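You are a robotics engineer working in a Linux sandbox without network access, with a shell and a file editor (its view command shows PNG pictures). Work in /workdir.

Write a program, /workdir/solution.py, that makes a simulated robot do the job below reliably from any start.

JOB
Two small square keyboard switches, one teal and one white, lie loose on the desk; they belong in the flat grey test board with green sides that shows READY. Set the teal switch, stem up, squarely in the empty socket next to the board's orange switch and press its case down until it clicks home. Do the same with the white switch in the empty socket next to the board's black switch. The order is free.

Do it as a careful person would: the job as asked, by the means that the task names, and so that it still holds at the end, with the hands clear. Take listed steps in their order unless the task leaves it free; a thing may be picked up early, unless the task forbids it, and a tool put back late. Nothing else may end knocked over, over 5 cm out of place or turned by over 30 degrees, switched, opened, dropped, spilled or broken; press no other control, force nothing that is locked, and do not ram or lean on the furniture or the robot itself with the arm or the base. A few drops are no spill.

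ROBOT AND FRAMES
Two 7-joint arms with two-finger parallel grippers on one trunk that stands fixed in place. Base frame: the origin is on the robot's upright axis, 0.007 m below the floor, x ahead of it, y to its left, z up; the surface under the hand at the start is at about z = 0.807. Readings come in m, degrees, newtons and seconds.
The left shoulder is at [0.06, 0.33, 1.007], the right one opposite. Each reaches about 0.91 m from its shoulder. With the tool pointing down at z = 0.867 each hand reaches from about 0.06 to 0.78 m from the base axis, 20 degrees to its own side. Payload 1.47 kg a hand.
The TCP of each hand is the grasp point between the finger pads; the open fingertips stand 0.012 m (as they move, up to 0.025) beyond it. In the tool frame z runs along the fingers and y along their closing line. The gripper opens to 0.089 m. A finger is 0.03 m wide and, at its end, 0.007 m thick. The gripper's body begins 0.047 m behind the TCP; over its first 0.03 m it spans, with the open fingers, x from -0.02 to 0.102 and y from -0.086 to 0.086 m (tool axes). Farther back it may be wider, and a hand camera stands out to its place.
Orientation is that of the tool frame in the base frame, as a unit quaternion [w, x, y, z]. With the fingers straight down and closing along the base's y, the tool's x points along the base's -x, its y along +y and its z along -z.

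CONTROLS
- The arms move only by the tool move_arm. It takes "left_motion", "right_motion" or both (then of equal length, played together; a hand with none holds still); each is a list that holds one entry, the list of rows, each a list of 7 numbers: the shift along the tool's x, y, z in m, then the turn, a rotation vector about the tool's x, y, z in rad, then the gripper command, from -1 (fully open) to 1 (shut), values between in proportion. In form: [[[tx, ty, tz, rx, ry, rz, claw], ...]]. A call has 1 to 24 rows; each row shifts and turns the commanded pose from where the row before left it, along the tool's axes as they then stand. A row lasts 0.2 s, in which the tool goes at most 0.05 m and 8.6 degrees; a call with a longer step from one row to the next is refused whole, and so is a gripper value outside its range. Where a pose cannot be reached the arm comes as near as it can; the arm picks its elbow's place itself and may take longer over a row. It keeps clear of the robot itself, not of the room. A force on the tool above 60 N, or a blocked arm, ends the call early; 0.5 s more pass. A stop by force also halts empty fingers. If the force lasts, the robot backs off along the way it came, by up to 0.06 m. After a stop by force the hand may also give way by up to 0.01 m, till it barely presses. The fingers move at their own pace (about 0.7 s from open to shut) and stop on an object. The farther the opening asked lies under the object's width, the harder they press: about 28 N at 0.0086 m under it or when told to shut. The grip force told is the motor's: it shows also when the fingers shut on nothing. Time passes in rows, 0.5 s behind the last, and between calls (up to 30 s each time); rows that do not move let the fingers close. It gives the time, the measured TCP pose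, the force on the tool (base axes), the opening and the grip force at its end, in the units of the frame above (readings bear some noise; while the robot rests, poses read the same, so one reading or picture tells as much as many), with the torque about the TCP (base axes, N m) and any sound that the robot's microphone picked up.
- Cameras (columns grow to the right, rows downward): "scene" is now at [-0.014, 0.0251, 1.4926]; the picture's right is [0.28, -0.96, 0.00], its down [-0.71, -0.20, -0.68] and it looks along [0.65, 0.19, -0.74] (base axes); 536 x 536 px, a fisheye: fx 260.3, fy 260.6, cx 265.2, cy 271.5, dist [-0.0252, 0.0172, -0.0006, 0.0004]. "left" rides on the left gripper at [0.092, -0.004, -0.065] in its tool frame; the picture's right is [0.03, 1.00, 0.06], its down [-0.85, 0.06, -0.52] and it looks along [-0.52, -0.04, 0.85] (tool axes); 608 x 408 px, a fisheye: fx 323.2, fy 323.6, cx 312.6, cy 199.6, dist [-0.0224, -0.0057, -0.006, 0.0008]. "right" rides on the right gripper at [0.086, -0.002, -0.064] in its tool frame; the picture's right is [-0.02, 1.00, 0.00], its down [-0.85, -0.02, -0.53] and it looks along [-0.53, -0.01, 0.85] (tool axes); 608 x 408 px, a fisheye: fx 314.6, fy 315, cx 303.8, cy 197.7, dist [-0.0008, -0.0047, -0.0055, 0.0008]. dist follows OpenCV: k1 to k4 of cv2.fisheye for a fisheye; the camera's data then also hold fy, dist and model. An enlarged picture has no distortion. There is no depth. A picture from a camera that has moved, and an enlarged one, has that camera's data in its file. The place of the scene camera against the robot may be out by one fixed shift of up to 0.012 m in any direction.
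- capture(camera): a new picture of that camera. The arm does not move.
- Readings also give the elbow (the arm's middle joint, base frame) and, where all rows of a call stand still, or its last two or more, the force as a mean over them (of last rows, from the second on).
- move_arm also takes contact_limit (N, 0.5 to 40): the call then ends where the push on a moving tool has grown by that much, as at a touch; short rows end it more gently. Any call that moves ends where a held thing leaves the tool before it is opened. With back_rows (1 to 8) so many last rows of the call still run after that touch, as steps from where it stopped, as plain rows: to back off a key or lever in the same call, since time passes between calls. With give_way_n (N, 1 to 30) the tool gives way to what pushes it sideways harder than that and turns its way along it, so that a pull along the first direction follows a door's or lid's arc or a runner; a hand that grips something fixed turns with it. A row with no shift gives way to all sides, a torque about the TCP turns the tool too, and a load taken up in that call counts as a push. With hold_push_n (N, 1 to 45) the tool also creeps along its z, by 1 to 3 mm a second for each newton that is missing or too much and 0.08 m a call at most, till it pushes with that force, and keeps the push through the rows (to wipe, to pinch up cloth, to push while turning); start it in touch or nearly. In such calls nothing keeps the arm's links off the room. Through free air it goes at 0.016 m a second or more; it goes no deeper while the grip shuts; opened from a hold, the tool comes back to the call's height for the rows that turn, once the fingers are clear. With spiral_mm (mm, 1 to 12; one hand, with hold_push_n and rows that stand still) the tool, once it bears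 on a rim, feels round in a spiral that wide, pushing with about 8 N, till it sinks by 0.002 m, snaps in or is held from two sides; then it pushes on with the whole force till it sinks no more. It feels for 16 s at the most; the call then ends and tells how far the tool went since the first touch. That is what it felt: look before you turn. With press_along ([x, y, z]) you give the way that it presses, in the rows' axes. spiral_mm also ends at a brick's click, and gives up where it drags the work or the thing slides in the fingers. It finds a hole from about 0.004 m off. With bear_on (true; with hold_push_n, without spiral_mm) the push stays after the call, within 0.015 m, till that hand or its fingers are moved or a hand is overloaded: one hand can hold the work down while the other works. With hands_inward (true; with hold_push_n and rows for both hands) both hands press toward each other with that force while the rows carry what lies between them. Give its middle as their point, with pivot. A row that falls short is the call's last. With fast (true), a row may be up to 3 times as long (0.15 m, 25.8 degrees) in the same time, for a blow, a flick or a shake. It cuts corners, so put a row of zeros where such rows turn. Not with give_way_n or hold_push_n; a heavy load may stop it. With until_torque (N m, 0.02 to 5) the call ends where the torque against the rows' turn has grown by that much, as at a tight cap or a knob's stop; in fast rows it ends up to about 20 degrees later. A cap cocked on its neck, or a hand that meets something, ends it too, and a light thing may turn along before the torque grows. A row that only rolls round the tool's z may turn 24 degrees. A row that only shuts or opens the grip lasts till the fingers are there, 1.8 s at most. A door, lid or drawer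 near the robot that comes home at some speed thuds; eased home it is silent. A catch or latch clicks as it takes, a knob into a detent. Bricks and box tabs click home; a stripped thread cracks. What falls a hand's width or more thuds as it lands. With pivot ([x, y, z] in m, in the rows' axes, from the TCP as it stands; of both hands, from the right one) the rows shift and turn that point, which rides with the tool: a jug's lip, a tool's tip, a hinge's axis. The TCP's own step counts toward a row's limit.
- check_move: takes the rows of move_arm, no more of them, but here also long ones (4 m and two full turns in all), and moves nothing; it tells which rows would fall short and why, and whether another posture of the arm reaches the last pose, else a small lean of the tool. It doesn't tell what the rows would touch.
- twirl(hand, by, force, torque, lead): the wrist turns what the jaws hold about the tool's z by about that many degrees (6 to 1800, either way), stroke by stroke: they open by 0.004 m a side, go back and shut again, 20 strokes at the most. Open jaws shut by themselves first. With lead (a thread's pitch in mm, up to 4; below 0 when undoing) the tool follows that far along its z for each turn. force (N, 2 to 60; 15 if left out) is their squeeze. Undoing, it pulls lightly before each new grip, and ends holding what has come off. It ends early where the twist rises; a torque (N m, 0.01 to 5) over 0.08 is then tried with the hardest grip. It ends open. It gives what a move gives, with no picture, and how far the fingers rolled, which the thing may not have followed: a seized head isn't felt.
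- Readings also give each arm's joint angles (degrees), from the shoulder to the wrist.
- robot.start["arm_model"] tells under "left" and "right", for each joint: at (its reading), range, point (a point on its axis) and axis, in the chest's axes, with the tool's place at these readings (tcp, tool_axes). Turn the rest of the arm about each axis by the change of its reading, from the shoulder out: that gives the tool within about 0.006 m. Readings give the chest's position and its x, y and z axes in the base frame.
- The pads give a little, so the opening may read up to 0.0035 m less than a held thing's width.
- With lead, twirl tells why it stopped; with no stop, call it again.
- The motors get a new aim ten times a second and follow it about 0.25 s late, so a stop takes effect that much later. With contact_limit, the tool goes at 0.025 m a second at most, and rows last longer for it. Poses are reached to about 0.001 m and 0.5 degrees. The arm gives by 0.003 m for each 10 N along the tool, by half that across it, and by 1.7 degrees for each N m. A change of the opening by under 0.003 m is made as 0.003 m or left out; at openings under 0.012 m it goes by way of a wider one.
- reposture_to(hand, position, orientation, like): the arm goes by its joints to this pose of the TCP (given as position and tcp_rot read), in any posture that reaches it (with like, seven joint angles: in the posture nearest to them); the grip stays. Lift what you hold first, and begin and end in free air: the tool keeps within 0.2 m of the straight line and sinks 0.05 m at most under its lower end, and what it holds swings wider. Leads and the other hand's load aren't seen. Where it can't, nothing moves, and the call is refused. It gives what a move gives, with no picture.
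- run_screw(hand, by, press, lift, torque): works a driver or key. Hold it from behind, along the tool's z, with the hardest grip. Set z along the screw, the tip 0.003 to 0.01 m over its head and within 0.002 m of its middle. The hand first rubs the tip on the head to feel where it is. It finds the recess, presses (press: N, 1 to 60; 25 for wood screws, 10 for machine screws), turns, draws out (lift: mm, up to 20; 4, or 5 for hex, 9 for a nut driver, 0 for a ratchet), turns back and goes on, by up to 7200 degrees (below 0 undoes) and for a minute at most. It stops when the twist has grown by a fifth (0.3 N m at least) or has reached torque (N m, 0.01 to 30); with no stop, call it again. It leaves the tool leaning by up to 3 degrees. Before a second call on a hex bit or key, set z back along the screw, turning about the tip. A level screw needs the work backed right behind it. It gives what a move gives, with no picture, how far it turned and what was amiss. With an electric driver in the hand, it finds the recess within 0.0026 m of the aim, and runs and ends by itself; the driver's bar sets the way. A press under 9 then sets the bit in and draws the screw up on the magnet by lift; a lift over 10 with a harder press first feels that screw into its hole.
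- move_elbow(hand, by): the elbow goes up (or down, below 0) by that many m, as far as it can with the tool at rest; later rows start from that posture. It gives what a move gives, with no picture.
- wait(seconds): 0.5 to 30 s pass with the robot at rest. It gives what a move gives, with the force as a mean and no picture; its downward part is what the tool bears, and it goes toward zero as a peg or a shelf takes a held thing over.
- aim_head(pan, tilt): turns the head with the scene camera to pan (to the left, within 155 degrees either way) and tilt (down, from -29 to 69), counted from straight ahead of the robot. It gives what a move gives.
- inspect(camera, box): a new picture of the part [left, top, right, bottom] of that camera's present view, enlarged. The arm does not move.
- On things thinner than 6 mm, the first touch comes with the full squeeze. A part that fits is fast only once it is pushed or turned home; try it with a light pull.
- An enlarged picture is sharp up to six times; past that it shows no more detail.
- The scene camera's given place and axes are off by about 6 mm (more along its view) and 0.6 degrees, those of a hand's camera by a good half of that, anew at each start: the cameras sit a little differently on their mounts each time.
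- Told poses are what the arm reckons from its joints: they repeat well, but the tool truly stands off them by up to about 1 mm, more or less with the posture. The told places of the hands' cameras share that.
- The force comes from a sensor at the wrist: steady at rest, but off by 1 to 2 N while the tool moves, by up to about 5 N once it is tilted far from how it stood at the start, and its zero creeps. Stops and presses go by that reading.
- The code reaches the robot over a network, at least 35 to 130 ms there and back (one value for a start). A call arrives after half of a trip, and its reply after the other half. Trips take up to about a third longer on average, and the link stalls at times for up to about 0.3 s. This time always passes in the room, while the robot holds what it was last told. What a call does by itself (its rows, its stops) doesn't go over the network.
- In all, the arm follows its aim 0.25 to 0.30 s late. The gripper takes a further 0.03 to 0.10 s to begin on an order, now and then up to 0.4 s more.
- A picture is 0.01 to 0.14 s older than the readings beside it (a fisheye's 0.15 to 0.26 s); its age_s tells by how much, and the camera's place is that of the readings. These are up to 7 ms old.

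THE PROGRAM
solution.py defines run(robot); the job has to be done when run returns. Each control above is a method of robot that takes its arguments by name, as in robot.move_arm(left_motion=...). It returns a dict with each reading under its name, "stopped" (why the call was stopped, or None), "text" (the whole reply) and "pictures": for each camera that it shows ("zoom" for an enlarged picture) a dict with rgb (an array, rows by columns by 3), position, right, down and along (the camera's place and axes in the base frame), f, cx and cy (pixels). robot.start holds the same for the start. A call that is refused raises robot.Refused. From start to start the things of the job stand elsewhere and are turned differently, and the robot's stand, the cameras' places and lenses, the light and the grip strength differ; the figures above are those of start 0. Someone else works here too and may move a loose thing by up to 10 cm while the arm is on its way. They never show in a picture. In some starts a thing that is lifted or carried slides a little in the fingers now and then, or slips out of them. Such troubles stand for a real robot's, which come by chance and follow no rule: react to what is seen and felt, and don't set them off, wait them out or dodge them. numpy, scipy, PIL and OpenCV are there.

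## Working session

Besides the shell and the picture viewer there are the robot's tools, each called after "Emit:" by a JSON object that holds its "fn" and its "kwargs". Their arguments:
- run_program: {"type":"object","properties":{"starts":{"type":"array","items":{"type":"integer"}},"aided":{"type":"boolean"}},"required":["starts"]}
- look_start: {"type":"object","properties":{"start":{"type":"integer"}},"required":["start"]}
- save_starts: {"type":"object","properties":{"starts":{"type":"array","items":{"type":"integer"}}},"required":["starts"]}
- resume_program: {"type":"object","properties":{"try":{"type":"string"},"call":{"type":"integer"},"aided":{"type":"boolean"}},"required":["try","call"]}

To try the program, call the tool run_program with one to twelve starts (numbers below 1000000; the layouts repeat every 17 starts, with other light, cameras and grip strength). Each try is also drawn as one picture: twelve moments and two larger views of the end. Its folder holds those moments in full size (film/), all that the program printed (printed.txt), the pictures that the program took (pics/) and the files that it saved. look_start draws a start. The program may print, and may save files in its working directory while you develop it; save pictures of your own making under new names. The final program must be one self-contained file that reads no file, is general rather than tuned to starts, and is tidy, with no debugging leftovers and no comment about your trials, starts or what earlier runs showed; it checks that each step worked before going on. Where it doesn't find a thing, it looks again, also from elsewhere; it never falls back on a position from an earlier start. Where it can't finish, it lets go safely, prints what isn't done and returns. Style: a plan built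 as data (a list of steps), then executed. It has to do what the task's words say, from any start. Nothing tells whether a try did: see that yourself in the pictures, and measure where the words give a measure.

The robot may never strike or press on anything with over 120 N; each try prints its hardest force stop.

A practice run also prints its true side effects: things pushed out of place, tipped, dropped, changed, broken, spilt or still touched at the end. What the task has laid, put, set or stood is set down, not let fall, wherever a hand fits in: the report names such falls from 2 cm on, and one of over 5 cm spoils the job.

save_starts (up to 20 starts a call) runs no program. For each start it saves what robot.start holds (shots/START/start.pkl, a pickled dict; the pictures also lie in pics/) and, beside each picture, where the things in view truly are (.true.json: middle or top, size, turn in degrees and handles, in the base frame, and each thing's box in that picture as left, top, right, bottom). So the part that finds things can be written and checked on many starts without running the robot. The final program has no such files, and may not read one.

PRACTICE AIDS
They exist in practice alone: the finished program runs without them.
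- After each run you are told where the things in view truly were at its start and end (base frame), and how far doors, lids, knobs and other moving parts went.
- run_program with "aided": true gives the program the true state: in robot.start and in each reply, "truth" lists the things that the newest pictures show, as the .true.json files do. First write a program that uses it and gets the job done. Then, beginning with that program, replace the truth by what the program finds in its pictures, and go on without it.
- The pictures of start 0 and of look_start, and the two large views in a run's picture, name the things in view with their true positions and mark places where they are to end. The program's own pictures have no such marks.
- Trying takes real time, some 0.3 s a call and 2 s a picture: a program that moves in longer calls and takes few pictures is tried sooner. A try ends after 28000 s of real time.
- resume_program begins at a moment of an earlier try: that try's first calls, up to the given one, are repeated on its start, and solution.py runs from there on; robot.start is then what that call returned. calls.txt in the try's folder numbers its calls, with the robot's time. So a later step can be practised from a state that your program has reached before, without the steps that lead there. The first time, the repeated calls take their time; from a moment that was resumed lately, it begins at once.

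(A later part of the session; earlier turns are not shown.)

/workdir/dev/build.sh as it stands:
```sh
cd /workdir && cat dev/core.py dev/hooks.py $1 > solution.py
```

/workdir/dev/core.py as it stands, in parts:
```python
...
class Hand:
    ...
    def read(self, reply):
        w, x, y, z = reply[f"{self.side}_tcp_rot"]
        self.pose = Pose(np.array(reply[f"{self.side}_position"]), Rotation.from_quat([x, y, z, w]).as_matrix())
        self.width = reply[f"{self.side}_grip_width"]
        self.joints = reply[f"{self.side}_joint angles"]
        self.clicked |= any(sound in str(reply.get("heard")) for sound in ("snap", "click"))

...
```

```bash
cd /workdir && sed -n 420,900p dev/core.py
```

```text
    @property
    def calibrated(self):
        return self.mount is not self.told_mount

    def reaches(self, tool):
        """Whether the pose suits the arm, and none straight above or below it has failed before."""
        wrist = tool.outer(-TCP_TO_WRIST * Z)
        leans_well = tool.tilt > (120 if self.outward * (wrist - tool.at)[1] > 0.7 * TCP_TO_WRIST else 155)
        failed = any(np.linalg.norm((tool.at - other.at)[:2]) < 7 * MM
                     and np.linalg.norm(twist(other.axes.T @ tool.axes)) < 5 for other in self.barred)
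        return (np.linalg.norm(wrist - self.shoulder) < WRIST_REACH and -50 < self.outward * tool.yaw <= 130
                and leans_well and not failed)

    def move(self, goal, opening=None, pace=0.035, **options):
        """Eases straight to the goal, by rows no longer than the pace; gives the reason if it was stopped."""
        if opening is not None:
            self.opening = opening
        start = self.aim
        shift, spin = goal.at - start.at, twist(start.axes.T @ goal.axes)
        count = 1 + int(np.pi / 2 * max(np.linalg.norm(shift) / pace, np.linalg.norm(spin) / 8))
        parts = (1 - np.cos(np.linspace(0, np.pi, count + 1))) / 2
        rows = [np.r_[part * shift @ start.axes @ turn(spin, done), part * np.radians(spin), self.claw].tolist()
                for done, part in zip(parts, np.diff(parts))]
        for first in range(0, count, 24):
            reply = self.robot.move_arm(**{f"{self.side}_motion": [rows[first:first + 24]]}, **options)
            self.read(reply)
            if reply["stopped"]:
                done = np.clip((self.pose.at - start.at) @ shift / (shift @ shift + 1e-12), 0, 1)
                on_the_way = Pose(start.at + done * shift, start.axes @ turn(spin, done))
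                self.aim = self.pose if "measured" in reply["stopped"] else on_the_way
                return reply["stopped"]
        self.aim = goal
        return None

    def go(self, goal, opening=None, pace=0.035):
        """A move through free air. Rows start from the arm's aim, whose reckoning is drawn toward the readings."""
        for _ in range(3):
            stopped = self.move(goal, opening, min(pace, 3 * MM + np.linalg.norm(goal.at - self.aim.at) / 3))
            miss = self.aim.inverse @ self.pose
            if not stopped and np.linalg.norm(miss.at) < 2.5 * MM and np.linalg.norm(twist(miss.axes)) < 1.5:
                self.aim = self.aim @ Pose(miss.at / 4, turn(twist(miss.axes) / 4))
                return
            self.aim = self.pose
            if stopped and "left the tool" not in stopped:
                break
            if stopped and self.opening == 0:
                raise Setback("it slipped out of the fingers")
        self.barred.append(goal)
        raise Setback(stopped or "the arm does not reach")

    def touch(self, goal):
        """Feels its way toward the goal; tells whether it met something."""
        return bool(self.move(goal, pace=2.5 * MM, contact_limit=TOUCH_FORCE))

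    def press(self, force):
        """Pushes straight down with that force, giving way sideways so as not to shove the work."""
        still = [0, 0, 0, 0, 0, 0, self.claw]
        self.read(self.robot.move_arm(**{f"{self.side}_motion": [[still] * 8]}, hold_push_n=force,
                                      press_along=(-Z @ self.pose.axes).tolist(), give_way_n=max(3, force / 3)))
        self.aim = self.pose

    def press_until_click(self):
        for force in PRESS_FORCES:
            if not self.clicked:
                self.press(force)
        self.press(1)
        return self.clicked

    def rise(self, height):
        if self.aim.at[2] < height - MM:
            self.go(self.aim.at_height(height))

    def travel(self, goal, opening):
        """Takes the empty hand to the goal, above everything that lies on the desk."""
        self.rise(TRAVEL_HEIGHT)
        if goal.at[2] < TRAVEL_HEIGHT:
            self.go(goal.at_height(TRAVEL_HEIGHT), opening)
        self.go(goal, opening)

    def park(self):
        self.rise(TRAVEL_HEIGHT)
        stopped = self.move(self.parked)
        self.aim = self.pose
        if np.linalg.norm(self.pose.at - self.parked.at) > 0.06:
            raise Setback(stopped or "the arm does not get out of the way")

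    def unwind(self):
        """Changes the arm's posture if its wrist is wound up against the way in which it has to turn."""
        if self.joints[6] > 90:
            self.park()
            self.read(self.robot.reposture_to(hand=self.side, position=self.parked.at.tolist(),
                                              orientation=[0, 0, 1, 0], like=EASY_POSTURE))
            self.aim = self.pose

    def rest(self):
        """Waits until the arm has stopped swaying."""
        for _ in range(6):
            before = self.pose.at
            self.read(self.robot.wait(seconds=0.5))
            if np.linalg.norm(self.pose.at - before) < 0.3 * MM:
                break

    def look(self):
        return View(self.robot.capture(camera=self.side)["pictures"][self.side], self.pose @ self.mount)

    def zoom(self, point, radius):
        """An enlarged picture of what lies within that radius of the point."""
        self.rest()
        camera = self.pose @ self.mount
        local = camera.inner(point)
        half = int(np.clip(self.wide.focal[0] * radius / np.linalg.norm(local), 45, 200))
        middle = np.clip(self.wide.project(self.wide.camera.outer(local)), half, self.wide.size - half).astype(int)
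        reply = self.robot.inspect(camera=self.side, box=np.r_[middle - half, middle + half].tolist())
        return View(reply["pictures"]["zoom"], camera)

    def calibrate(self):
        """Finds how the camera truly sits on the hand, from where it sees the fingers."""
        view = self.zoom(self.pose.outer([0.005, 0, 0.018]), 0.035)
        share, tool = fit(view, finger_outline(self.width), [self.pose], 12 * MM, tilt=0.3)
        if share > 0.8:
            self.mount = tool.inverse @ view.camera


# ---------------------------------------------------------------- the steps

class Stage(IntEnum):
    LOOSE, UPRIGHT, HELD, INSERTED, CLICKED, CHECKED = range(6)


class Switch:
    """What is known of one switch that is to be seated."""

    def __init__(self, colour, neighbour):
        self.colour, self.neighbour = colour, neighbour
        self.pose = self.first_pose = self.socket = None
        self.stage = Stage.LOOSE
        self.tries = TRIES

    @property
    def whereabouts(self):
        return self.pose.at[:2] if self.pose else DESK_MIDDLE

    def in_socket(self, pose):
        offset = self.socket.inner(pose.at)
        sunk = offset[2] < (1.5 if self.stage >= Stage.CLICKED else -1.3) * MM
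        return sunk and np.linalg.norm(offset[:2]) < 12 * MM and pose.tilt < 7


Way = namedtuple("Way", "effort hand grip start goal")


def tips_at(point, yaw, lean, across=0.0):
    """The tool's pose that has the point between its fingertips, so far across their width."""
    return Pose(point, turn(Z, yaw) @ turn(Y, 180 - lean)) @ Pose(-across * X - TCP_TO_TIPS * Z, np.eye(3))


def grip_with(lean):
    """A switch's pose in the tool's frame, held by its case with its foot standing out below the fingers."""
    return tips_at(MM * (5.7 * Z + np.sin(np.radians(lean)) * np.array([25, 0, 15])), 0, lean).inverse


def opening_for(grip):
    return 2 * np.abs(grip.outer(SWITCH.points)[:, 1]).max() + PICK_PLAY


class Job:
    """The steps of the job, and what they have found out so far."""

    def __init__(self, robot, switches):
        self.robot, self.switches = robot, switches
        self.hands = [Hand(robot, "left"), Hand(robot, "right")]
        self.hand = self.hands[0]
        self.board = spot_board(View(robot.start["pictures"]["scene"]))
        self.grey = self.grip = None

    @property
    def held(self):
        return self.hand.pose @ self.grip

    def look_round(self, near):
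        """Wide views of the desk: first of the given place, then from elsewhere."""
        elsewhere = DESK_MIDDLE + [(0, 0.2), (0.1, -0.15), (-0.15, 0), (0.1, 0.1), (-0.15, 0.25)]
        for place, yaw in [(near, EASY_YAW), (near + [0.05, 0.1], ROLL_YAW), *product(elsewhere, [EASY_YAW])]:
            tool = Pose(np.r_[np.clip(place - [0.03, 0], [0.3, -0.1], [0.58, 0.3]), SURVEY_HEIGHT],
                        turn(Z, self.hand.outward * yaw) @ turn(Y, 180))
            while not self.hand.reaches(tool):
                tool = tool.shifted(0.02 * unit(self.hand.shoulder - tool.at))
            self.hand.travel(tool, LOOK_OPENING)
            if not self.hand.calibrated:
                self.hand.calibrate()
            yield self.hand.look()

    def make_room(self, _):
        self.hands[1].park()
        self.hand.unwind()

    def find_board(self, _):
        for wide in self.look_round(self.board.at[:2]):
            rough = spot_board(wide)
            view = self.hand.zoom(rough.at, 0.11)
            share, board = fit(view, BOARD, rough.turned(Z, (-4, -2, 0, 2, 4)), 15 * MM)
            grey = view.patch(board, 40 * MM)
            places = [Pose(board.outer(place), board.level.axes) for place in SOCKET_PLACES]
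            sockets = {colour_of(view, places[fitted].shifted(-SEAT_DEPTH * Z), grey): places[empty]
                       for fitted, empty in ((1, 0), (2, 3))}
            if share > 0.5 and set(sockets) == set(NEIGHBOURS.values()):
                self.board, self.grey = board, grey
                for switch in self.switches:
                    switch.socket = sockets[switch.neighbour]
                return
        raise DeadEnd("it is not to be seen")

    def examine(self, place):
        """The pose, whichever way up, and the colour of a switch near that place; None and None if there is none."""
        view = self.hand.zoom(place, 28 * MM)
        fits = [(0.0, None)]
        for poses, least in ((STANDING, 0.55), (TIPPED, 0.66), (ASKEW, 0.66)):
            share, pose = fit(view, SWITCH, [pose.shifted(place) for pose in poses], 14 * MM, tilt=4)
            height = (pose.outer(SWITCH_MIDDLE) - self.board.at)[2] + BOARD_HEIGHT
            if share > least and 0 < height < 45 * MM:
                fits.append((share, pose))
            if fits[-1][0] > 0.72:
                break
        _, pose = ranked(fits)[0]
        return pose, pose and colour_of(view, pose, self.grey)

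    def pick_out(self, switch, wide):
        """Looks for the switch in a wide view; tells whether it is there."""
        for place in spot_switches(wide, switch.colour, switch.whereabouts, self.board):
            pose, colour = self.examine(place)
            if colour == switch.colour:
                switch.pose, switch.first_pose = pose, switch.first_pose or pose
                return True
        return False

    def find_switch(self, switch):
        for wide in self.look_round(switch.whereabouts):
            if self.pick_out(switch, wide):
                if not switch.in_socket(switch.pose):
                    switch.stage = Stage.LOOSE
                for other in self.switches:
                    if other is not switch and other.stage == Stage.LOOSE:
                        self.pick_out(other, wide)
                return
        raise DeadEnd("it is not to be seen")

    def remeasure(self, switch, reach):
        """Refines the switch's pose; tells whether it is still within that reach of where it was."""
        view = self.hand.zoom(switch.pose.outer(SWITCH_MIDDLE), 14 * MM + reach)
        share, pose = fit(view, SWITCH, switch.pose.turned(Z @ switch.pose.axes, (-6, 0, 6)), reach, tilt=1)
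        if share > 0.55:
            switch.pose = pose
        return share > 0.55

    def obstacles(self, switch):
        others = [other.pose.outer(SWITCH.points) for other in self.switches if other.pose and other is not switch]
        return np.vstack([self.board.outer(BOARD.points), *others])

    def cost(self, way, switch):
        """A way's effort, with much added for whatever lies where its open fingers would be."""
        x, y, z = (way.start @ way.grip.inverse).inner(self.obstacles(switch)).T
        up = TCP_TO_TIPS - z
        half_width = opening_for(way.grip) / 2 + 9 * MM + up / 2
        crowding = np.sum((np.abs(x - 3 * MM) < 17 * MM) & (np.abs(y) < half_width) & (up > 0))
        return way.effort + 250 * (way.hand is not self.hand) + CROWDED * np.sqrt(crowding)

    def best(self, ways, switch):
        ways = [way for way in ways if all(way.hand.reaches(pose @ way.grip.inverse) for pose in (way.start, way.goal))]
        return min(ways, key=lambda way: self.cost(way, switch), default=None)

    def ways_to_socket(self, switch):
        for hand, lean, start, goal in product(self.hands, (0, 8, 15), switch.pose.quarter_turns(),
                                               switch.socket.quarter_turns()):
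            effort = 15 * lean + sum(abs(hand.outward * pose.yaw - EASY_YAW) for pose in (start, goal))
            yield Way(effort, hand, grip_with(lean), start, goal)

    def clear_place(self, switch, hand):
        """A place near where the switch first stood, at which the hand has room to roll it."""
        first = switch.first_pose.at_height(self.board.at[2] - BOARD_HEIGHT).at + SWITCH_MIDDLE
        places = first + grid(0.12, 0.12, 0.02).reshape(-1, 3)
        room = np.linalg.norm(places[:, None, :2] - self.obstacles(switch)[:, :2], axis=2).min(axis=1)
        return min((place for place in places[(room > 45 * MM) & ~over_board(self.board, places)]
                    if hand.reaches(tips_at(place, hand.outward * ROLL_YAW, 15))),
                   key=lambda place: np.linalg.norm(place - first), default=first)

    def ways_to_clear_place(self, switch):
        middle = switch.pose.outer(SWITCH_MIDDLE)
        for hand in self.hands:
            place = self.clear_place(switch, hand)
            for yaw, (lean, last_lean, across) in product(range(0, 360, 3), ROLLS):
                if lean >= 0 or np.linalg.norm(middle - place) < 30 * MM:
                    grip = tips_at(middle - MM * Z, yaw, lean, across).inverse @ switch.pose
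                    goal = tips_at(place, hand.outward * ROLL_YAW, last_lean, across) @ grip
                    skew = np.degrees(np.arccos(min(1, np.abs(grip.axes[1]).max())))
                    effort = 2 * goal.tilt + 5 * skew + 100 * abs(grip.axes[1, 2]) + abs(across) / MM
                    yield Way(effort, hand, grip, switch.pose, resting(goal, self.board.at[2] - BOARD_HEIGHT))

    def adopt(self, way, switch):
        if way is None:
            raise Setback("no hand can take it from there")
        self.grip, switch.pose = way.grip, way.start
        if way.hand is not self.hand:
            self.hand.park()
            self.hand = way.hand
            self.hand.unwind()

    def stand_up(self, switch):
        """Moves and rolls a switch that is tipped or hemmed in, until it stands in the clear on its foot."""
        for _ in range(6):
            direct = self.best(self.ways_to_socket(switch), switch)
            if switch.pose.tilt < 10 and direct and self.cost(direct, switch) < CROWDED:
                return
            way = self.best(self.ways_to_clear_place(switch), switch)
            self.adopt(way, switch)
            self.approach(switch)
            self.pick_up(switch)
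            switch.pose = way.goal
            self.let_go(switch)
            pose, _ = self.examine(way.goal.outer(SWITCH_MIDDLE))
            if pose is None:
                raise Setback("it is not where it was set down")
            switch.pose = pose
        raise Setback("it keeps falling over")

    def choose_grip(self, switch):
        way = self.best(self.ways_to_socket(switch), switch)
        self.adopt(way, switch)
        switch.socket = way.goal

    def tool_at(self, pose, above=0.0):
        """The tool's pose that has the switch, in the present grip, so far above the given pose."""
        return pose.shifted(above * Z) @ self.grip.inverse

    def approach(self, switch):
        hand = self.hand
        hand.travel(self.tool_at(switch.pose, HOVER_GAP), LOOK_OPENING)
        hand.calibrate()
        if not (hand.calibrated and self.remeasure(switch, 12 * MM)):
            hand.barred.append(hand.aim)
            raise Setback("the camera does not make it out where it was")

    def pick_up(self, switch):
        hand = self.hand
        hand.go(self.tool_at(switch.pose, 20 * MM), opening_for(self.grip))
        if hand.touch(self.tool_at(switch.pose)) and (self.held.at - switch.pose.at)[2] > 3 * MM:
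            hand.barred.append(hand.aim)
            raise Setback("the fingers met something on the way down")
        self.remeasure(switch, 2 * MM)
        hand.move(hand.aim, opening=0)
        if not 13 * MM < hand.width < opening_for(self.grip) - 6 * MM:
            hand.move(hand.aim, opening_for(self.grip))
            raise Setback("the fingers did not shut on its case")
        self.grip = hand.pose.inverse @ switch.pose
        hand.clicked = False

    def carry_over(self, place):
        """Takes the held switch over a place, just high enough to clear the board's switches."""
        self.hand.go(self.tool_at(resting(place, self.board.at[2] + CARRY_GAP)), pace=0.025)
        if not self.hand.holding:
            raise Setback("it slipped out of the fingers")

    def line_up(self, switch):
        """Holds the switch above its socket, without hiding it, and measures both in one picture."""
        self.carry_over(switch.socket.shifted(4 * MM * switch.socket.axes[:, 0]))
        view = self.hand.zoom(switch.socket.at + 15 * MM * Z, 26 * MM)
        share, socket = fit(view, SOCKET, [switch.socket], 8 * MM)
        if share < 0.78:
            raise Setback("the empty socket is no longer where it was")
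        share, held = fit(view, HELD_SWITCH, self.held.turned(Y, (-10, 0, 10)), 6 * MM, tilt=3)
        if share < 0.5:
            raise Setback("it does not sit squarely in the fingers")
        switch.socket, self.grip = socket.level, self.hand.pose.inverse @ held

    def set_in(self, switch):
        hand = self.hand
        self.carry_over(switch.pose)
        for _ in range(5):
            self.line_up(switch)
            hand.go(self.tool_at(switch.socket, 4 * MM))
            met = hand.touch(self.tool_at(switch.socket, -7 * MM))
            if hand.clicked or met and hand.holding and switch.in_socket(self.held):
                switch.pose = self.held
                return
        raise Setback("it keeps landing on the socket's rim")

    def press_home(self, switch):
        """Presses the case down: by the grip, and failing that with the fingertips on either side of the stem."""
        hand = self.hand
        if not hand.press_until_click():
            self.check(switch)
            hand.go(self.tool_at(switch.pose, 16 * MM), PRESS_OPENING)
            if not (hand.touch(self.tool_at(switch.pose)) and hand.press_until_click()):
                raise DeadEnd("it did not click")

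    def let_go(self, switch):
        """Frees the hand; a switch that it carries is first set down at the switch's noted pose."""
        hand = self.hand
        if hand.holding and switch.stage < Stage.INSERTED:
            self.carry_over(self.held)
            self.carry_over(switch.pose)
            hand.touch(self.tool_at(switch.pose, -5 * MM))
        if hand.opening == 0:
            switch.pose = self.held
            hand.move(hand.aim, opening_for(self.grip))
        hand.rise(self.board.at[2] + TCP_TO_TIPS + HOVER_GAP)

    def check(self, switch):
        self.let_go(switch)
        if not (self.remeasure(switch, 10 * MM) and switch.in_socket(switch.pose)):
            raise Setback("it is not to be seen in its socket")

    def withdraw(self, _):
        self.hand.park()


# ---------------------------------------------------------------- the plan

Step = namedtuple("Step", "title action switch outcome", defaults=(None, None))


def build_plan(switches):
    plan = [Step("make room", Job.make_room)]
    for switch in switches:
        name = f"the {switch.colour} switch"
        plan += [Step("find the board", Job.find_board, switch),
                 Step(f"find {name}", Job.find_switch, switch),
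                 Step(f"stand {name} up", Job.stand_up, switch, Stage.UPRIGHT),
                 Step(f"choose a grip on {name}", Job.choose_grip, switch),
                 Step(f"go to {name}", Job.approach, switch),
                 Step(f"pick up {name}", Job.pick_up, switch, Stage.HELD),
                 Step(f"set {name} in its socket", Job.set_in, switch, Stage.INSERTED),
                 Step(f"press {name} home", Job.press_home, switch, Stage.CLICKED),
                 Step(f"release and check {name}", Job.check, switch, Stage.CHECKED)]
    return plan + [Step("take the hand away", Job.withdraw)]


def trouble_with(step, job):
    """Does a step, unless its outcome holds already; gives what went wrong, if anything did."""
    if step.outcome and step.switch.stage >= step.outcome:
        return None
    try:
        step.action(job, step.switch)
    except (Setback, job.robot.Refused) as trouble:
        print(f"Could not {step.title}: {trouble}")
        return trouble
    if step.outcome:
        step.switch.stage = step.outcome
    return None


def execute(plan, job):
    """Does the steps in turn. After a setback the hand is freed and that switch's steps begin anew."""
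    waiting = list(plan)
    while waiting:
        step = waiting.pop(0)
        switch, trouble = step.switch, trouble_with(step, job)
        if trouble is None or switch is None:
            continue
        for _ in range(3):
            if trouble_with(Step("free the hand", Job.let_go, switch), job) is None:
                break
        if switch.stage < Stage.CLICKED:
            switch.stage = Stage.LOOSE
        switch.tries -= TRIES / 3 if isinstance(trouble, DeadEnd) else 1
        again = [other for other in plan if other.switch is switch and switch.tries > 0]
        waiting = again + [other for other in waiting if other.switch is not switch]


def run(robot):
    switches = [Switch(colour, neighbour) for colour, neighbour in NEIGHBOURS.items()]
    execute(build_plan(switches), Job(robot, switches))
    for switch in switches:
        verdict = "Done" if switch.stage == Stage.CHECKED else "NOT done"
        print(f"{verdict}: seating the {switch.colour} switch next to the {switch.neighbour} one.")
```

```bash
cd /workdir && cat dev/hooks.py; cat dev/v.sh; cat dev/x3.py; ls runs | tail -5
```

```text
# ======== development hooks
import pickle as _pk, sys as _sys
np.set_printoptions(suppress=True, precision=1, linewidth=200)
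_S = dict(truth=[], n=0, ims=[], t=0, call=0)
_log = open('log.txt', 'w')
def _p(*a): print(*a, file=_log, flush=True)
class _Robot:
    def __init__(s, r):
        s.r = r; s.start = r.start; s.Refused = r.Refused
        for c in ('left', 'right', 'scene'):
            if c not in s.start['pictures']: s.start['pictures'][c] = r.capture(camera=c)['pictures'][c]
    def __getattr__(s, name):
        def call(**k):
            r = getattr(s.r, name)(**k); _S['call'] += 1
            if r.get('truth'): _S['truth'] = r['truth']
            pass
            if name == 'inspect': _S['pic'] = r['pictures']['zoom']
            if name in ('move_arm', 'reposture_to'):
                h = k.get('hand') or ('left' if 'left_motion' in k else 'right'); _S['t'] = r['time']
                _p('   ', _S['call'], h[0], len(k.get(h + '_motion', [[]])[0]), 'CL' if 'contact_limit' in k else '', r['time'], r[h + '_position'], 'F', r[h + '_ft_force'], 'w', r[h + '_grip_width'], r[h + '_grip_force'], 'J', [round(j) for j in r[h + '_joint angles']], (r['stopped'] or '')[:90], r.get('heard', ''))
            return r
        return call
_fit = fit
def fit(view, shape, guesses, reach, *a, **k):
    share, pose = _fit(view, shape, guesses, reach, *a, **k)
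    name = next((n for n, v in globals().items() if v is shape), 'FINGERS'); err = ''
    T = _S['truth']; sw = [t for t in T if t['name'] == 'hot-swap switch']; bo = [t for t in T if t['name'] == 'hot-swap board']
    if 'SWITCH' in name and sw:
        c = pose.outer(.0082 * Z); t = min(sw, key=lambda t: np.linalg.norm(c - t['centre']))
        err = f"err {(c - t['centre']) * 1000} yaw {(pose.yaw - t['yaw'] + 45) % 90 - 45:.1f} truetilt {t['tilt']}"
    elif name in ('BOARD', 'SOCKET') and bo:
        B = Pose(np.array(bo[0]['centre']) + .01 * Z, turn(Z, bo[0]['yaw']))
        c = B.at if name == 'BOARD' else min(B.outer(SOCKET_PLACES), key=lambda p: np.linalg.norm(p - pose.at))
        err = f"err {(pose.at - c) * 1000} yaw {(pose.yaw - B.yaw + 45) % 90 - 45:.1f}"
    g = guesses[len(guesses) // 2]
    _p(f"  fit{_S['n']} {name} {share:.2f} at {pose.at * 1000} yaw {pose.yaw:.1f} tilt {pose.tilt:.1f} d {g.inner(pose.at) * 1000} {twist(g.axes.T @ pose.axes)} {err}")
    im = np.uint8(view.rgb).copy()
    for p, q in view.trace(shape, pose)[1]:
        cv2.line(im, tuple(np.int32((p * .7 + q * .3) * 16)), tuple(np.int32((p * .3 + q * .7) * 16)), (255, 0, 255), 1, cv2.LINE_AA, 4)
    cv2.putText(im, f"{_S['n']} {name} {share:.2f}", (5, 24), 0, .8, (255, 255, 0), 2)
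    cv2.imwrite(f"fit{_S['n']:03d}.jpg", im[..., ::-1])
    _pk.dump(dict(name=name, pic=_S['pic'], camera=tuple(view.camera), guesses=[tuple(g) for g in guesses], reach=reach, a=a, k=k, pose=tuple(pose), share=share, truth=T), open(f"fit{_S['n']:03d}.pkl", 'wb'))
    _S['n'] += 1
    return share, pose
_ad = Job.adopt
def _adopt(self, way, switch):
    if way:
        a, b = way.start @ way.grip.inverse, way.goal @ way.grip.inverse
        _p(f"  WAY {way.hand.side} cost {self.cost(way, switch):.0f} effort {way.effort:.0f} from {a.at * 1000} yaw {a.yaw:.0f} tilt {a.tilt:.0f} to {b.at * 1000} yaw {b.yaw:.0f} tilt {b.tilt:.0f}; switch tilt {way.start.tilt:.0f} -> {way.goal.tilt:.0f}")
    return _ad(self, way, switch)
Job.adopt = _adopt
_bp = build_plan
def build_plan(*a):
    def wrap(st):
        def act(job, sw):
            _p('STEP', st.title)
            try: return st.action(job, sw)
            except Exception as e: _p('SETBACK', st.title, e); raise
        return st._replace(action=act)
    return [wrap(st) for st in _bp(*a)]
_run = run
def run(robot):
    _run(_Robot(robot)); print('time', _S['t'], 'fits', _S['n'])
grep -v "FINGERS\|BOARD" /workdir/runs/$1/log.txt | sed -e 's/ d \[[^]]*\] \[[^]]*\]//' -e 's/stopped in row//' -e 's/(left hand): the//' | cut -c1-${3:-175} | sed -n ${2:-1,200}p

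_si = Job.set_in
_drops = {}
TRIES = 14
def _set_in(self, switch):
    n = _drops[switch.colour] = _drops.get(switch.colour, 0) + 1
    if n > 3: return _si(self, switch)
    rng = np.random.default_rng(int(abs(self.robot.start['left_position'][0]) * 1e4) * 10 + n + 5 * (switch.colour == 'white'))
    self.carry_over(switch.pose)
    B = self.board.level
    for _ in range(1000):
        if n == 1:
            p = rng.uniform([-.1, -.058, 0], [.1, .058, 0]); ok = (abs(p[0]) > .092 or abs(p[1]) > .05) and (B.outer(p) - B.at)[0] > 0
        elif n == 2:
            p = rng.uniform([-.05, -.01, 0], [.05, .03, 0]); ok = True
        else:
            p = B.inner(switch.socket.at) + rng.uniform(-.006, .006, 3); ok = True
        if ok: break
    lean = rng.uniform(-50, 0) if n < 3 else 0
    place = Pose(B.outer(p), turn(Z, rng.uniform(20, 110)) @ turn(Y, -lean))
    _p('DROP', n, p * 1000, lean)
    self.carry_over(place)
    self.hand.move(self.hand.aim, 0.03)
    self.hand.move(self.hand.aim, 0)
    raise Setback('dropped on purpose')
Job.set_in = _set_in
018_start35
019_start41
019_start43
019_start48
020_start41
```

```bash
cd /workdir && python3 - <<'E'
p='dev/core.py'; s=open(p).read()
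s=s.replace('"""The pose, whichever way up, and the colour of a switch near that place; None and None if there is none."""','"""The pose, whichever way up, and the colour of a switch near that place, if there is one."""')
open(p,'w').write(s)
print(max(len(l) for l in s.split('\n')))
E
sh dev/build.sh && python3 -c "import ast;ast.parse(open('solution.py').read())"
```

```text
120
```

Emit:
{"fn": "run_program", "kwargs": {"starts": [13,14,35,3], "aided": true}}

```text
start 13: the program ran to its end; ended at 180 s after 93 calls; force stops 0; side effects: none; picture: runs/021_start13/film.png
truly, at the start (base frame, m): hot-swap board middle [0.546, -0.118, 0.81], turned 55.0 degrees; hot-swap switch middle [0.522, -0.126, 0.825], turned 55.0 degrees; computer glass door middle [0.739, -0.45, 0.925], turned to 0.0 degrees (shut 0.0, open 100.0); hot-swap switch middle [0.545, -0.093, 0.825], turned 55.0 degrees; hot-swap board test button middle [0.6, -0.083, 0.822], slid to -0.0 (shut 0.0, open 0.002); desk standing height button middle [0.469, -0.201, 0.737], slid to -0.0 (shut 0.0, open 0.002); desk sitting height button middle [0.468, -0.172, 0.737], slid to -0.0 (shut 0.0, open 0.002); desk down button middle [0.467, -0.143, 0.737], slid to -0.0 (shut 0.0, open 0.002); desk up button middle [0.466, -0.114, 0.737], slid to -0.0 (shut 0.0, open 0.002); hot-swap switch middle [0.626, 0.092, 0.808], turned -88.0 degrees; computer power button middle [0.745, -0.592, 1.06], slid to -0.0 (shut 0.0, open 0.002); hot-swap switch middle [0.742, 0.097, 0.808], turned -84.0 degrees
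truly, at the end (base frame, m): hot-swap board middle [0.54, -0.112, 0.81], turned 55.0 degrees; hot-swap switch middle [0.494, -0.153, 0.825], turned -35.0 degrees; hot-swap switch middle [0.516, -0.12, 0.825], turned 55.0 degrees; desk sitting height button middle [0.468, -0.172, 0.737], slid to -0.0 (shut 0.0, open 0.002); desk down button middle [0.467, -0.143, 0.737], slid to -0.0 (shut 0.0, open 0.002); hot-swap switch middle [0.539, -0.087, 0.825], turned 55.0 degrees; desk up button middle [0.466, -0.114, 0.737], slid to -0.0 (shut 0.0, open 0.002)
truly, parts that move: computer glass door turns from 0 (shut) to 100 (open) degrees: 0 at the start, 0 to 0 on the way, 0 at the end; hot-swap board test button slides from 0 (shut) to 2 (open) mm: -0 at the start, -0 to -0 on the way, -0 at the end; desk standing height button slides from 0 (shut) to 2 (open) mm: -0 at the start, -0 to -0 on the way, -0 at the end; desk sitting height button slides from 0 (shut) to 2 (open) mm: -0 at the start, -0 to -0 on the way, -0 at the end; desk down button slides from 0 (shut) to 2 (open) mm: -0 at the start, -0 to -0 on the way, -0 at the end; desk up button slides from 0 (shut) to 2 (open) mm: -0 at the start, -0 to -0 on the way, -0 at the end; computer power button slides from 0 (shut) to 2 (open) mm: -0 at the start, -0 to -0 on the way, -0 at the end; mouse scroll wheel turns from 0 (shut) to 360 (open) degrees: 0 at the start, 0 to 0 on the way, 0 at the end
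Done: seating the teal switch next to the orange one.
Done: seating the white switch next to the black one.
time 180.3 fits 33

start 14: the program ran to its end; ended at 167 s after 92 calls; force stops 0; side effects: none; picture: runs/021_start14/film.png
truly, at the start (base frame, m): hot-swap board middle [0.622, -0.092, 0.817], turned 74.0 degrees; hot-swap switch middle [0.602, -0.107, 0.832], turned 74.0 degrees; hot-swap switch middle [0.613, -0.069, 0.832], turned 74.0 degrees; desk standing height button middle [0.397, -0.164, 0.744], slid to -0.0 (shut 0.0, open 0.002); desk sitting height button middle [0.4, -0.135, 0.744], slid to -0.0 (shut 0.0, open 0.002); desk down button middle [0.402, -0.107, 0.744], slid to -0.0 (shut 0.0, open 0.002); computer glass door middle [0.636, -0.444, 0.932], turned to 0.0 degrees (shut 0.0, open 100.0); desk up button middle [0.405, -0.078, 0.744], slid to -0.0 (shut 0.0, open 0.002); hot-swap switch middle [0.606, 0.109, 0.815], turned -98.0 degrees; hot-swap board test button middle [0.663, -0.042, 0.829], slid to -0.0 (shut 0.0, open 0.002); hot-swap switch middle [0.7, 0.09, 0.815], turned -96.0 degrees; mouse middle [0.77, 0.318, 0.83], turned -107.0 degrees
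truly, at the end (base frame, m): hot-swap board middle [0.621, -0.092, 0.817], turned 74.0 degrees; computer glass door middle [0.636, -0.444, 0.932], turned to 0.0 degrees (shut 0.0, open 100.0); desk down button middle [0.402, -0.107, 0.744], slid to -0.0 (shut 0.0, open 0.002); desk up button middle [0.405, -0.078, 0.744], slid to -0.0 (shut 0.0, open 0.002); hot-swap switch middle [0.59, -0.145, 0.832], turned -106.0 degrees
truly, parts that move: desk standing height button slides from 0 (shut) to 2 (open) mm: -0 at the start, -0 to -0 on the way, -0 at the end; desk sitting height button slides from 0 (shut) to 2 (open) mm: -0 at the start, -0 to -0 on the way, -0 at the end; desk down button slides from 0 (shut) to 2 (open) mm: -0 at the start, -0 to -0 on the way, -0 at the end; computer glass door turns from 0 (shut) to 100 (open) degrees: 0 at the start, 0 to 0 on the way, 0 at the end; desk up button slides from 0 (shut) to 2 (open) mm: -0 at the start, -0 to -0 on the way, -0 at the end; hot-swap board test button slides from 0 (shut) to 2 (open) mm: -0 at the start, -0 to -0 on the way, -0 at the end; desk keyboard second control key slides from 0 (shut) to 4 (open) mm: -0 at the start, -0 to -0 on the way, -0 at the end; mouse scroll wheel turns from 0 (shut) to 360 (open) degrees: 0 at the start, 0 to 0 on the way, 0 at the end
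Done: seating the teal switch next to the orange one.
Done: seating the white switch next to the black one.
time 167.2 fits 31

start 35: the program ran to its end; ended at 576 s after 366 calls; force stops 0; side effects: none; picture: runs/021_start35/film.png
truly, at the start (base frame, m): hot-swap board middle [0.431, -0.06, 0.805], turned -71.0 degrees; hot-swap board test button middle [0.427, -0.125, 0.817], slid to -0.0 (shut 0.0, open 0.002); hot-swap switch middle [0.452, -0.074, 0.82], turned -71.0 degrees; hot-swap switch middle [0.439, -0.036, 0.82], turned -71.0 degrees; hot-swap switch middle [0.526, 0.121, 0.803], turned -90.0 degrees; desk standing height button middle [0.381, -0.19, 0.732], slid to -0.0 (shut 0.0, open 0.002); desk sitting height button middle [0.378, -0.161, 0.732], slid to -0.0 (shut 0.0, open 0.002); desk down button middle [0.376, -0.132, 0.732], slid to -0.0 (shut 0.0, open 0.002); desk up button middle [0.373, -0.103, 0.732], slid to -0.0 (shut 0.0, open 0.002); hot-swap switch middle [0.636, 0.139, 0.803], turned -82.0 degrees; computer glass door middle [0.666, -0.422, 0.92], turned to 0.0 degrees (shut 0.0, open 100.0); mouse middle [0.661, 0.351, 0.818], turned -97.0 degrees; mouse scroll wheel middle [0.69, 0.341, 0.825], turned to -0.0 degrees (shut 0.0, open 360.0); desk keyboard second control key middle [0.638, 0.496, 0.825], slid to -0.0 (shut 0.0, open 0.004); desk keyboard menu key middle [0.635, 0.52, 0.825], slid to -0.0 (shut 0.0, open 0.004); desk keyboard second shift key middle [0.655, 0.513, 0.824], slid to -0.0 (shut 0.0, open 0.004)
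truly, at the end (base frame, m): hot-swap board middle [0.431, -0.059, 0.805], turned -72.0 degrees; hot-swap board test button middle [0.425, -0.124, 0.817], slid to -0.0 (shut 0.0, open 0.002); hot-swap switch middle [0.463, -0.112, 0.82], turned -72.0 degrees; desk standing height button middle [0.381, -0.19, 0.732], slid to -0.0 (shut 0.0, open 0.002); desk sitting height button middle [0.378, -0.161, 0.732], slid to -0.0 (shut 0.0, open 0.002); hot-swap switch middle [0.451, -0.073, 0.82], turned -72.0 degrees; desk down button middle [0.376, -0.132, 0.732], slid to -0.0 (shut 0.0, open 0.002); desk up button middle [0.373, -0.103, 0.732], slid to -0.0 (shut 0.0, open 0.002); hot-swap switch middle [0.439, -0.035, 0.82], turned -72.0 degrees; computer glass door middle [0.666, -0.422, 0.92], turned to 0.0 degrees (shut 0.0, open 100.0); hot-swap switch middle [0.427, 0.003, 0.82], turned -72.0 degrees
truly, parts that move: hot-swap board test button slides from 0 (shut) to 2 (open) mm: -0 at the start, -0 to -0 on the way, -0 at the end; desk standing height button slides from 0 (shut) to 2 (open) mm: -0 at the start, -0 to -0 on the way, -0 at the end; desk sitting height button slides from 0 (shut) to 2 (open) mm: -0 at the start, -0 to -0 on the way, -0 at the end; desk down button slides from 0 (shut) to 2 (open) mm: -0 at the start, -0 to -0 on the way, -0 at the end; desk up button slides from 0 (shut) to 2 (open) mm: -0 at the start, -0 to -0 on the way, -0 at the end; computer glass door turns from 0 (shut) to 100 (open) degrees: 0 at the start, 0 to 0 on the way, 0 at the end; mouse scroll wheel turns from 0 (shut) to 360 (open) degrees: -0 at the start, -0 to -0 on the way, -0 at the end; desk keyboard second control key slides from 0 (shut) to 4 (open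) mm: -0 at the start, -0 to -0 on the way, -0 at the end
Could not set the teal switch in its socket: it slipped out of the fingers
Could not set the teal switch in its socket: it slipped out of the fingers
Could not set the white switch in its socket: the arm does not reach
Could not set the white switch in its socket: the arm does not reach
Could not set the white switch in its socket: the arm does not reach
Could not set the white switch in its socket: the arm does not reach
Could not set the white switch in its socket: the arm does not reach
Done: seating the teal switch next to the orange one.
Done: seating the white switch next to the black one.
time 576.0 fits 99

start 3: the program ran to its end; ended at 115 s after 80 calls; force stops 0; side effects: none; picture: runs/021_start3/film.png
truly, at the start (base frame, m): hot-swap board middle [0.486, -0.031, 0.806], turned 105.0 degrees; hot-swap switch middle [0.476, -0.054, 0.821], turned 105.0 degrees; hot-swap switch middle [0.466, -0.015, 0.821], turned 105.0 degrees; hot-swap board test button middle [0.494, 0.034, 0.818], slid to -0.0 (shut 0.0, open 0.002); hot-swap switch middle [0.44, 0.146, 0.805], turned -80.0 degrees; desk down button middle [0.29, -0.095, 0.733], slid to -0.0 (shut 0.0, open 0.002); desk sitting height button middle [0.294, -0.124, 0.733], slid to -0.0 (shut 0.0, open 0.002); desk up button middle [0.287, -0.066, 0.733], slid to -0.0 (shut 0.0, open 0.002); desk standing height button middle [0.297, -0.153, 0.733], slid to -0.0 (shut 0.0, open 0.002); hot-swap switch middle [0.55, 0.163, 0.805], turned -88.0 degrees; mouse middle [0.564, 0.395, 0.819], turned -95.0 degrees; computer glass door middle [0.588, -0.378, 0.922], turned to 0.0 degrees (shut 0.0, open 100.0);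 desk keyboard second control key middle [0.537, 0.54, 0.826], slid to -0.0 (shut 0.0, open 0.004); desk keyboard menu key middle [0.534, 0.563, 0.826], slid to -0.0 (shut 0.0, open 0.004); desk keyboard second shift key middle [0.554, 0.557, 0.826], slid to -0.0 (shut 0.0, open 0.004); monitor power button middle [0.798, 0.341, 1.008], slid to -0.0 (shut 0.0, open 0.002)
truly, at the end (base frame, m): hot-swap board middle [0.486, -0.031, 0.807], turned 105.0 degrees; computer glass door middle [0.588, -0.378, 0.922], turned to 0.0 degrees (shut 0.0, open 100.0); desk standing height button middle [0.297, -0.153, 0.734], slid to -0.0 (shut 0.0, open 0.002); mouse middle [0.564, 0.395, 0.819], turned -95.0 degrees; desk sitting height button middle [0.294, -0.124, 0.734], slid to -0.0 (shut 0.0, open 0.002); hot-swap switch middle [0.488, -0.093, 0.821], turned -75.0 degrees; desk down button middle [0.29, -0.095, 0.734], slid to -0.0 (shut 0.0, open 0.002); desk keyboard second control key middle [0.537, 0.54, 0.826], slid to -0.0 (shut 0.0, open 0.004); hot-swap switch middle [0.477, -0.054, 0.821], turned 105.0 degrees; desk keyboard menu key middle [0.534, 0.563, 0.826], slid to -0.0 (shut 0.0, open 0.004); desk up button middle [0.287, -0.066, 0.734], slid to -0.0 (shut 0.0, open 0.002); desk keyboard second shift key middle [0.554, 0.557, 0.826], slid to -0.0 (shut 0.0, open 0.004); desk keyboard function key middle [0.53, 0.587, 0.826], slid to -0.0 (shut 0.0, open 0.004); hot-swap switch middle [0.456, 0.023, 0.821], turned -75.0 degrees; wrist rest middle [0.417, 0.654, 0.808], turned -81.0 degrees; hot-swap switch middle [0.467, -0.016, 0.821], turned 105.0 degrees
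truly, parts that move: hot-swap board test button slides from 0 (shut) to 2 (open) mm: -0 at the start, -0 to -0 on the way, -0 at the end; desk down button slides from 0 (shut) to 2 (open) mm: -0 at the start, -0 to -0 on the way, -0 at the end; desk sitting height button slides from 0 (shut) to 2 (open) mm: -0 at the start, -0 to -0 on the way, -0 at the end; desk up button slides from 0 (shut) to 2 (open) mm: -0 at the start, -0 to -0 on the way, -0 at the end; desk standing height button slides from 0 (shut) to 2 (open) mm: -0 at the start, -0 to -0 on the way, -0 at the end; computer glass door turns from 0 (shut) to 100 (open) degrees: 0 at the start, 0 to 0 on the way, 0 at the end; desk keyboard second control key slides from 0 (shut) to 4 (open) mm: -0 at the start, -0 to -0 on the way, -0 at the end; desk keyboard menu key slides from 0 (shut) to 4 (open) mm: -0 at the start, -0 to -0 on the way, -0 at the end
Done: seating the teal switch next to the orange one.
Done: seating the white switch next to the black one.
time 115.1 fits 20
```

```bash
cd /workdir && sh dev/v.sh 021_start13 1,140 200 | grep -n -A22 "STEP set" | cut -c1-200
```

```text
37:STEP set the teal switch in its socket
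38-    41 l 4  103.4 [0.7418, 0.0963, 0.8725] F [0.2, -0.5, 0.0] w 0.0147 27.6 J [27, 53, -14, 57, 8, 64, -157]  
39-    42 l 22  108.5 [0.5034, -0.1552, 0.8706] F [0.1, -0.4, 0.1] w 0.0147 27.9 J [65, 47, -24, 68, 10, 70, -80]  
40-  fit22 SOCKET 1.00 at [ 499.4 -158.6  819.8] yaw 55.4 tilt 0.5 err [ 0.1 -0.1 -0.2] yaw 0.4
41-  fit23 HELD_SWITCH 0.93 at [ 503.  -155.3  838.7] yaw 55.4 tilt 0.1 err [ 0.  -0.2 -0.1] yaw 0.4 truetilt 0
42-    45 l 4  111.2 [0.499, -0.1592, 0.8557] F [0.1, -0.4, -0.1] w 0.0147 28.1 J [65, 48, -23, 69, 10, 68, -80]  
43-    46 l 7 CL 113.2 [0.4994, -0.1588, 0.8497] F [0.2, -0.6, 0.4] w 0.0147 27.8 J [65, 48, -23, 69, 10, 68, -80]  6  force on the tool changed by as much as was asked; the c 
44-STEP press the teal switch home
45-    47 l 8  115.5 [0.5004, -0.1596, 0.8495] F [-1.5, 0.8, 11.4] w 0.0147 27.6 J [65, 48, -23, 69, 10, 67, -80]  
46-    48 l 8  117.7 [0.5005, -0.1597, 0.8495] F [-3.2, 2.8, 19.2] w 0.0147 27.8 J [65, 48, -23, 70, 10, 66, -80]  
47-    49 l 8  120.0 [0.5007, -0.1599, 0.8493] F [-5.2, 4.2, 27.8] w 0.0147 28.1 J [65, 48, -22, 70, 9, 66, -80]  
48-    50 l 8  122.2 [0.5007, -0.16, 0.8483] F [-6.7, 6.4, 34.7] w 0.015 27.5 J [65, 48, -22, 71, 9, 65, -80]  snap
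49-    51 l 8  124.4 [0.4961, -0.1554, 0.8481] F [0.4, -2.3, 2.5] w 0.015 27.9 J [66, 46, -22, 74, 8, 63, -79]  
50-STEP release and check the teal switch
51-    52 l 1  125.5 [0.4965, -0.1548, 0.8475] F [0.7, -0.1, 1.6] w 0.0241 0.1 J [66, 46, -22, 74, 8, 63, -79]  
52-    53 l 4  126.9 [0.4963, -0.155, 0.8838] F [-0.1, -0.5, -0.1] w 0.0241 0.1 J [65, 43, -22, 72, 7, 68, -79]  
53-  fit24 SWITCH 0.88 at [ 494.8 -154.   816.4] yaw 54.9 tilt 0.5 err [-0.2  1.  -0.4] yaw -0.1 truetilt 0
54-STEP find the board
55-    56 l 4  129.7 [0.4959, -0.1552, 0.91] F [-0.1, -0.5, -0.1] w 0.0241 0.1 J [65, 42, -22, 69, 7, 71, -79]  
56-    57 l 7  131.7 [0.517, -0.0991, 1.0202] F [-0.1, -0.8, 0.2] w 0.0339 0.0 J [52, 33, -15, 64, 8, 84, -116]  
57-STEP find the white switch
58-    62 l 10  137.5 [0.5806, 0.0943, 1.0187] F [-0.1, -0.8, 0.0] w 0.0339 0.1 J [41, 20, -21, 84, 7, 77, -135]  
59-  fit26 SWITCH 0.86 at [627.1  92.7 801.7] yaw 1.5 tilt 0.9 err [1.  0.7 1.9] yaw -0.5 truetilt 0
--
72:STEP set the white switch in its socket
73-    78 l 4  154.6 [0.6272, 0.0922, 0.8706] F [-0.1, -0.6, -0.2] w 0.015 28.2 J [36, 34, -17, 88, 11, 59, -162]  
74-    79 l 11  157.5 [0.5671, -0.0504, 0.8705] F [0.1, -0.5, -0.3] w 0.015 27.6 J [54, 39, -24, 80, 16, 63, -97]  
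75-  fit30 SOCKET 1.00 at [563.1 -55.2 819.3] yaw 55.2 tilt 0.4 err [ 0.   1.  -0.7] yaw 0.2
76-  fit31 HELD_SWITCH 0.75 at [566.6 -51.2 840.7] yaw 54.9 tilt 0.3 err [-0.4  0.9 -1.1] yaw -0.1 truetilt 0
77-    83 l 4  161.3 [0.5642, -0.0546, 0.8529] F [0.0, -0.6, 0.1] w 0.015 27.7 J [54, 40, -23, 82, 17, 61, -97]  
78-    84 l 7 CL 163.1 [0.5634, -0.0548, 0.8473] F [0.0, -0.4, 0.5] w 0.015 28.0 J [54, 41, -23, 82, 16, 60, -96]  6  force on the tool changed by as much as was asked; the c 
79-STEP press the white switch home
80-    85 l 8  165.3 [0.5646, -0.0564, 0.8472] F [-3.1, 1.4, 12.3] w 0.015 27.7 J [54, 41, -23, 82, 16, 60, -96]  
81-    86 l 8  167.6 [0.5652, -0.0563, 0.8461] F [-5.5, 3.2, 19.3] w 0.0147 28.4 J [54, 41, -23, 82, 16, 60, -96]  snap
82-    87 l 8  169.8 [0.5616, -0.0533, 0.8462] F [0.8, -0.9, 0.8] w 0.0147 28.0 J [54, 40, -23, 84, 16, 59, -96]  
83-STEP release and check the white switch
84-    88 l 1  170.8 [0.5621, -0.054, 0.8456] F [-0.1, -0.7, -0.1] w 0.0248 0.1 J [54, 40, -23, 83, 16, 59, -96]  
85-    89 l 4  172.3 [0.562, -0.0536, 0.8842] F [-0.1, -0.6, -0.3] w 0.0248 0.0 J [54, 38, -23, 81, 14, 64, -95]  
86-  fit32 SWITCH 0.86 at [561.6 -53.6 816.5] yaw 55.7 tilt 0.3 err [ 0.6  0.4 -0.3] yaw -0.3 truetilt 0
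87-STEP take the hand away
88-    92 l 4  175.1 [0.562, -0.0539, 0.9097] F [0.0, -0.7, -0.4] w 0.0248 0.1 J [54, 36, -23, 79, 14, 67, -94]  
89-    93 l 23  180.3 [0.2805, 0.3291, 1.0769] F [-0.1, -0.7, -0.1] w 0.0248 0.1 J [49, -60, -25, 137, -22, 100, -148]  
```

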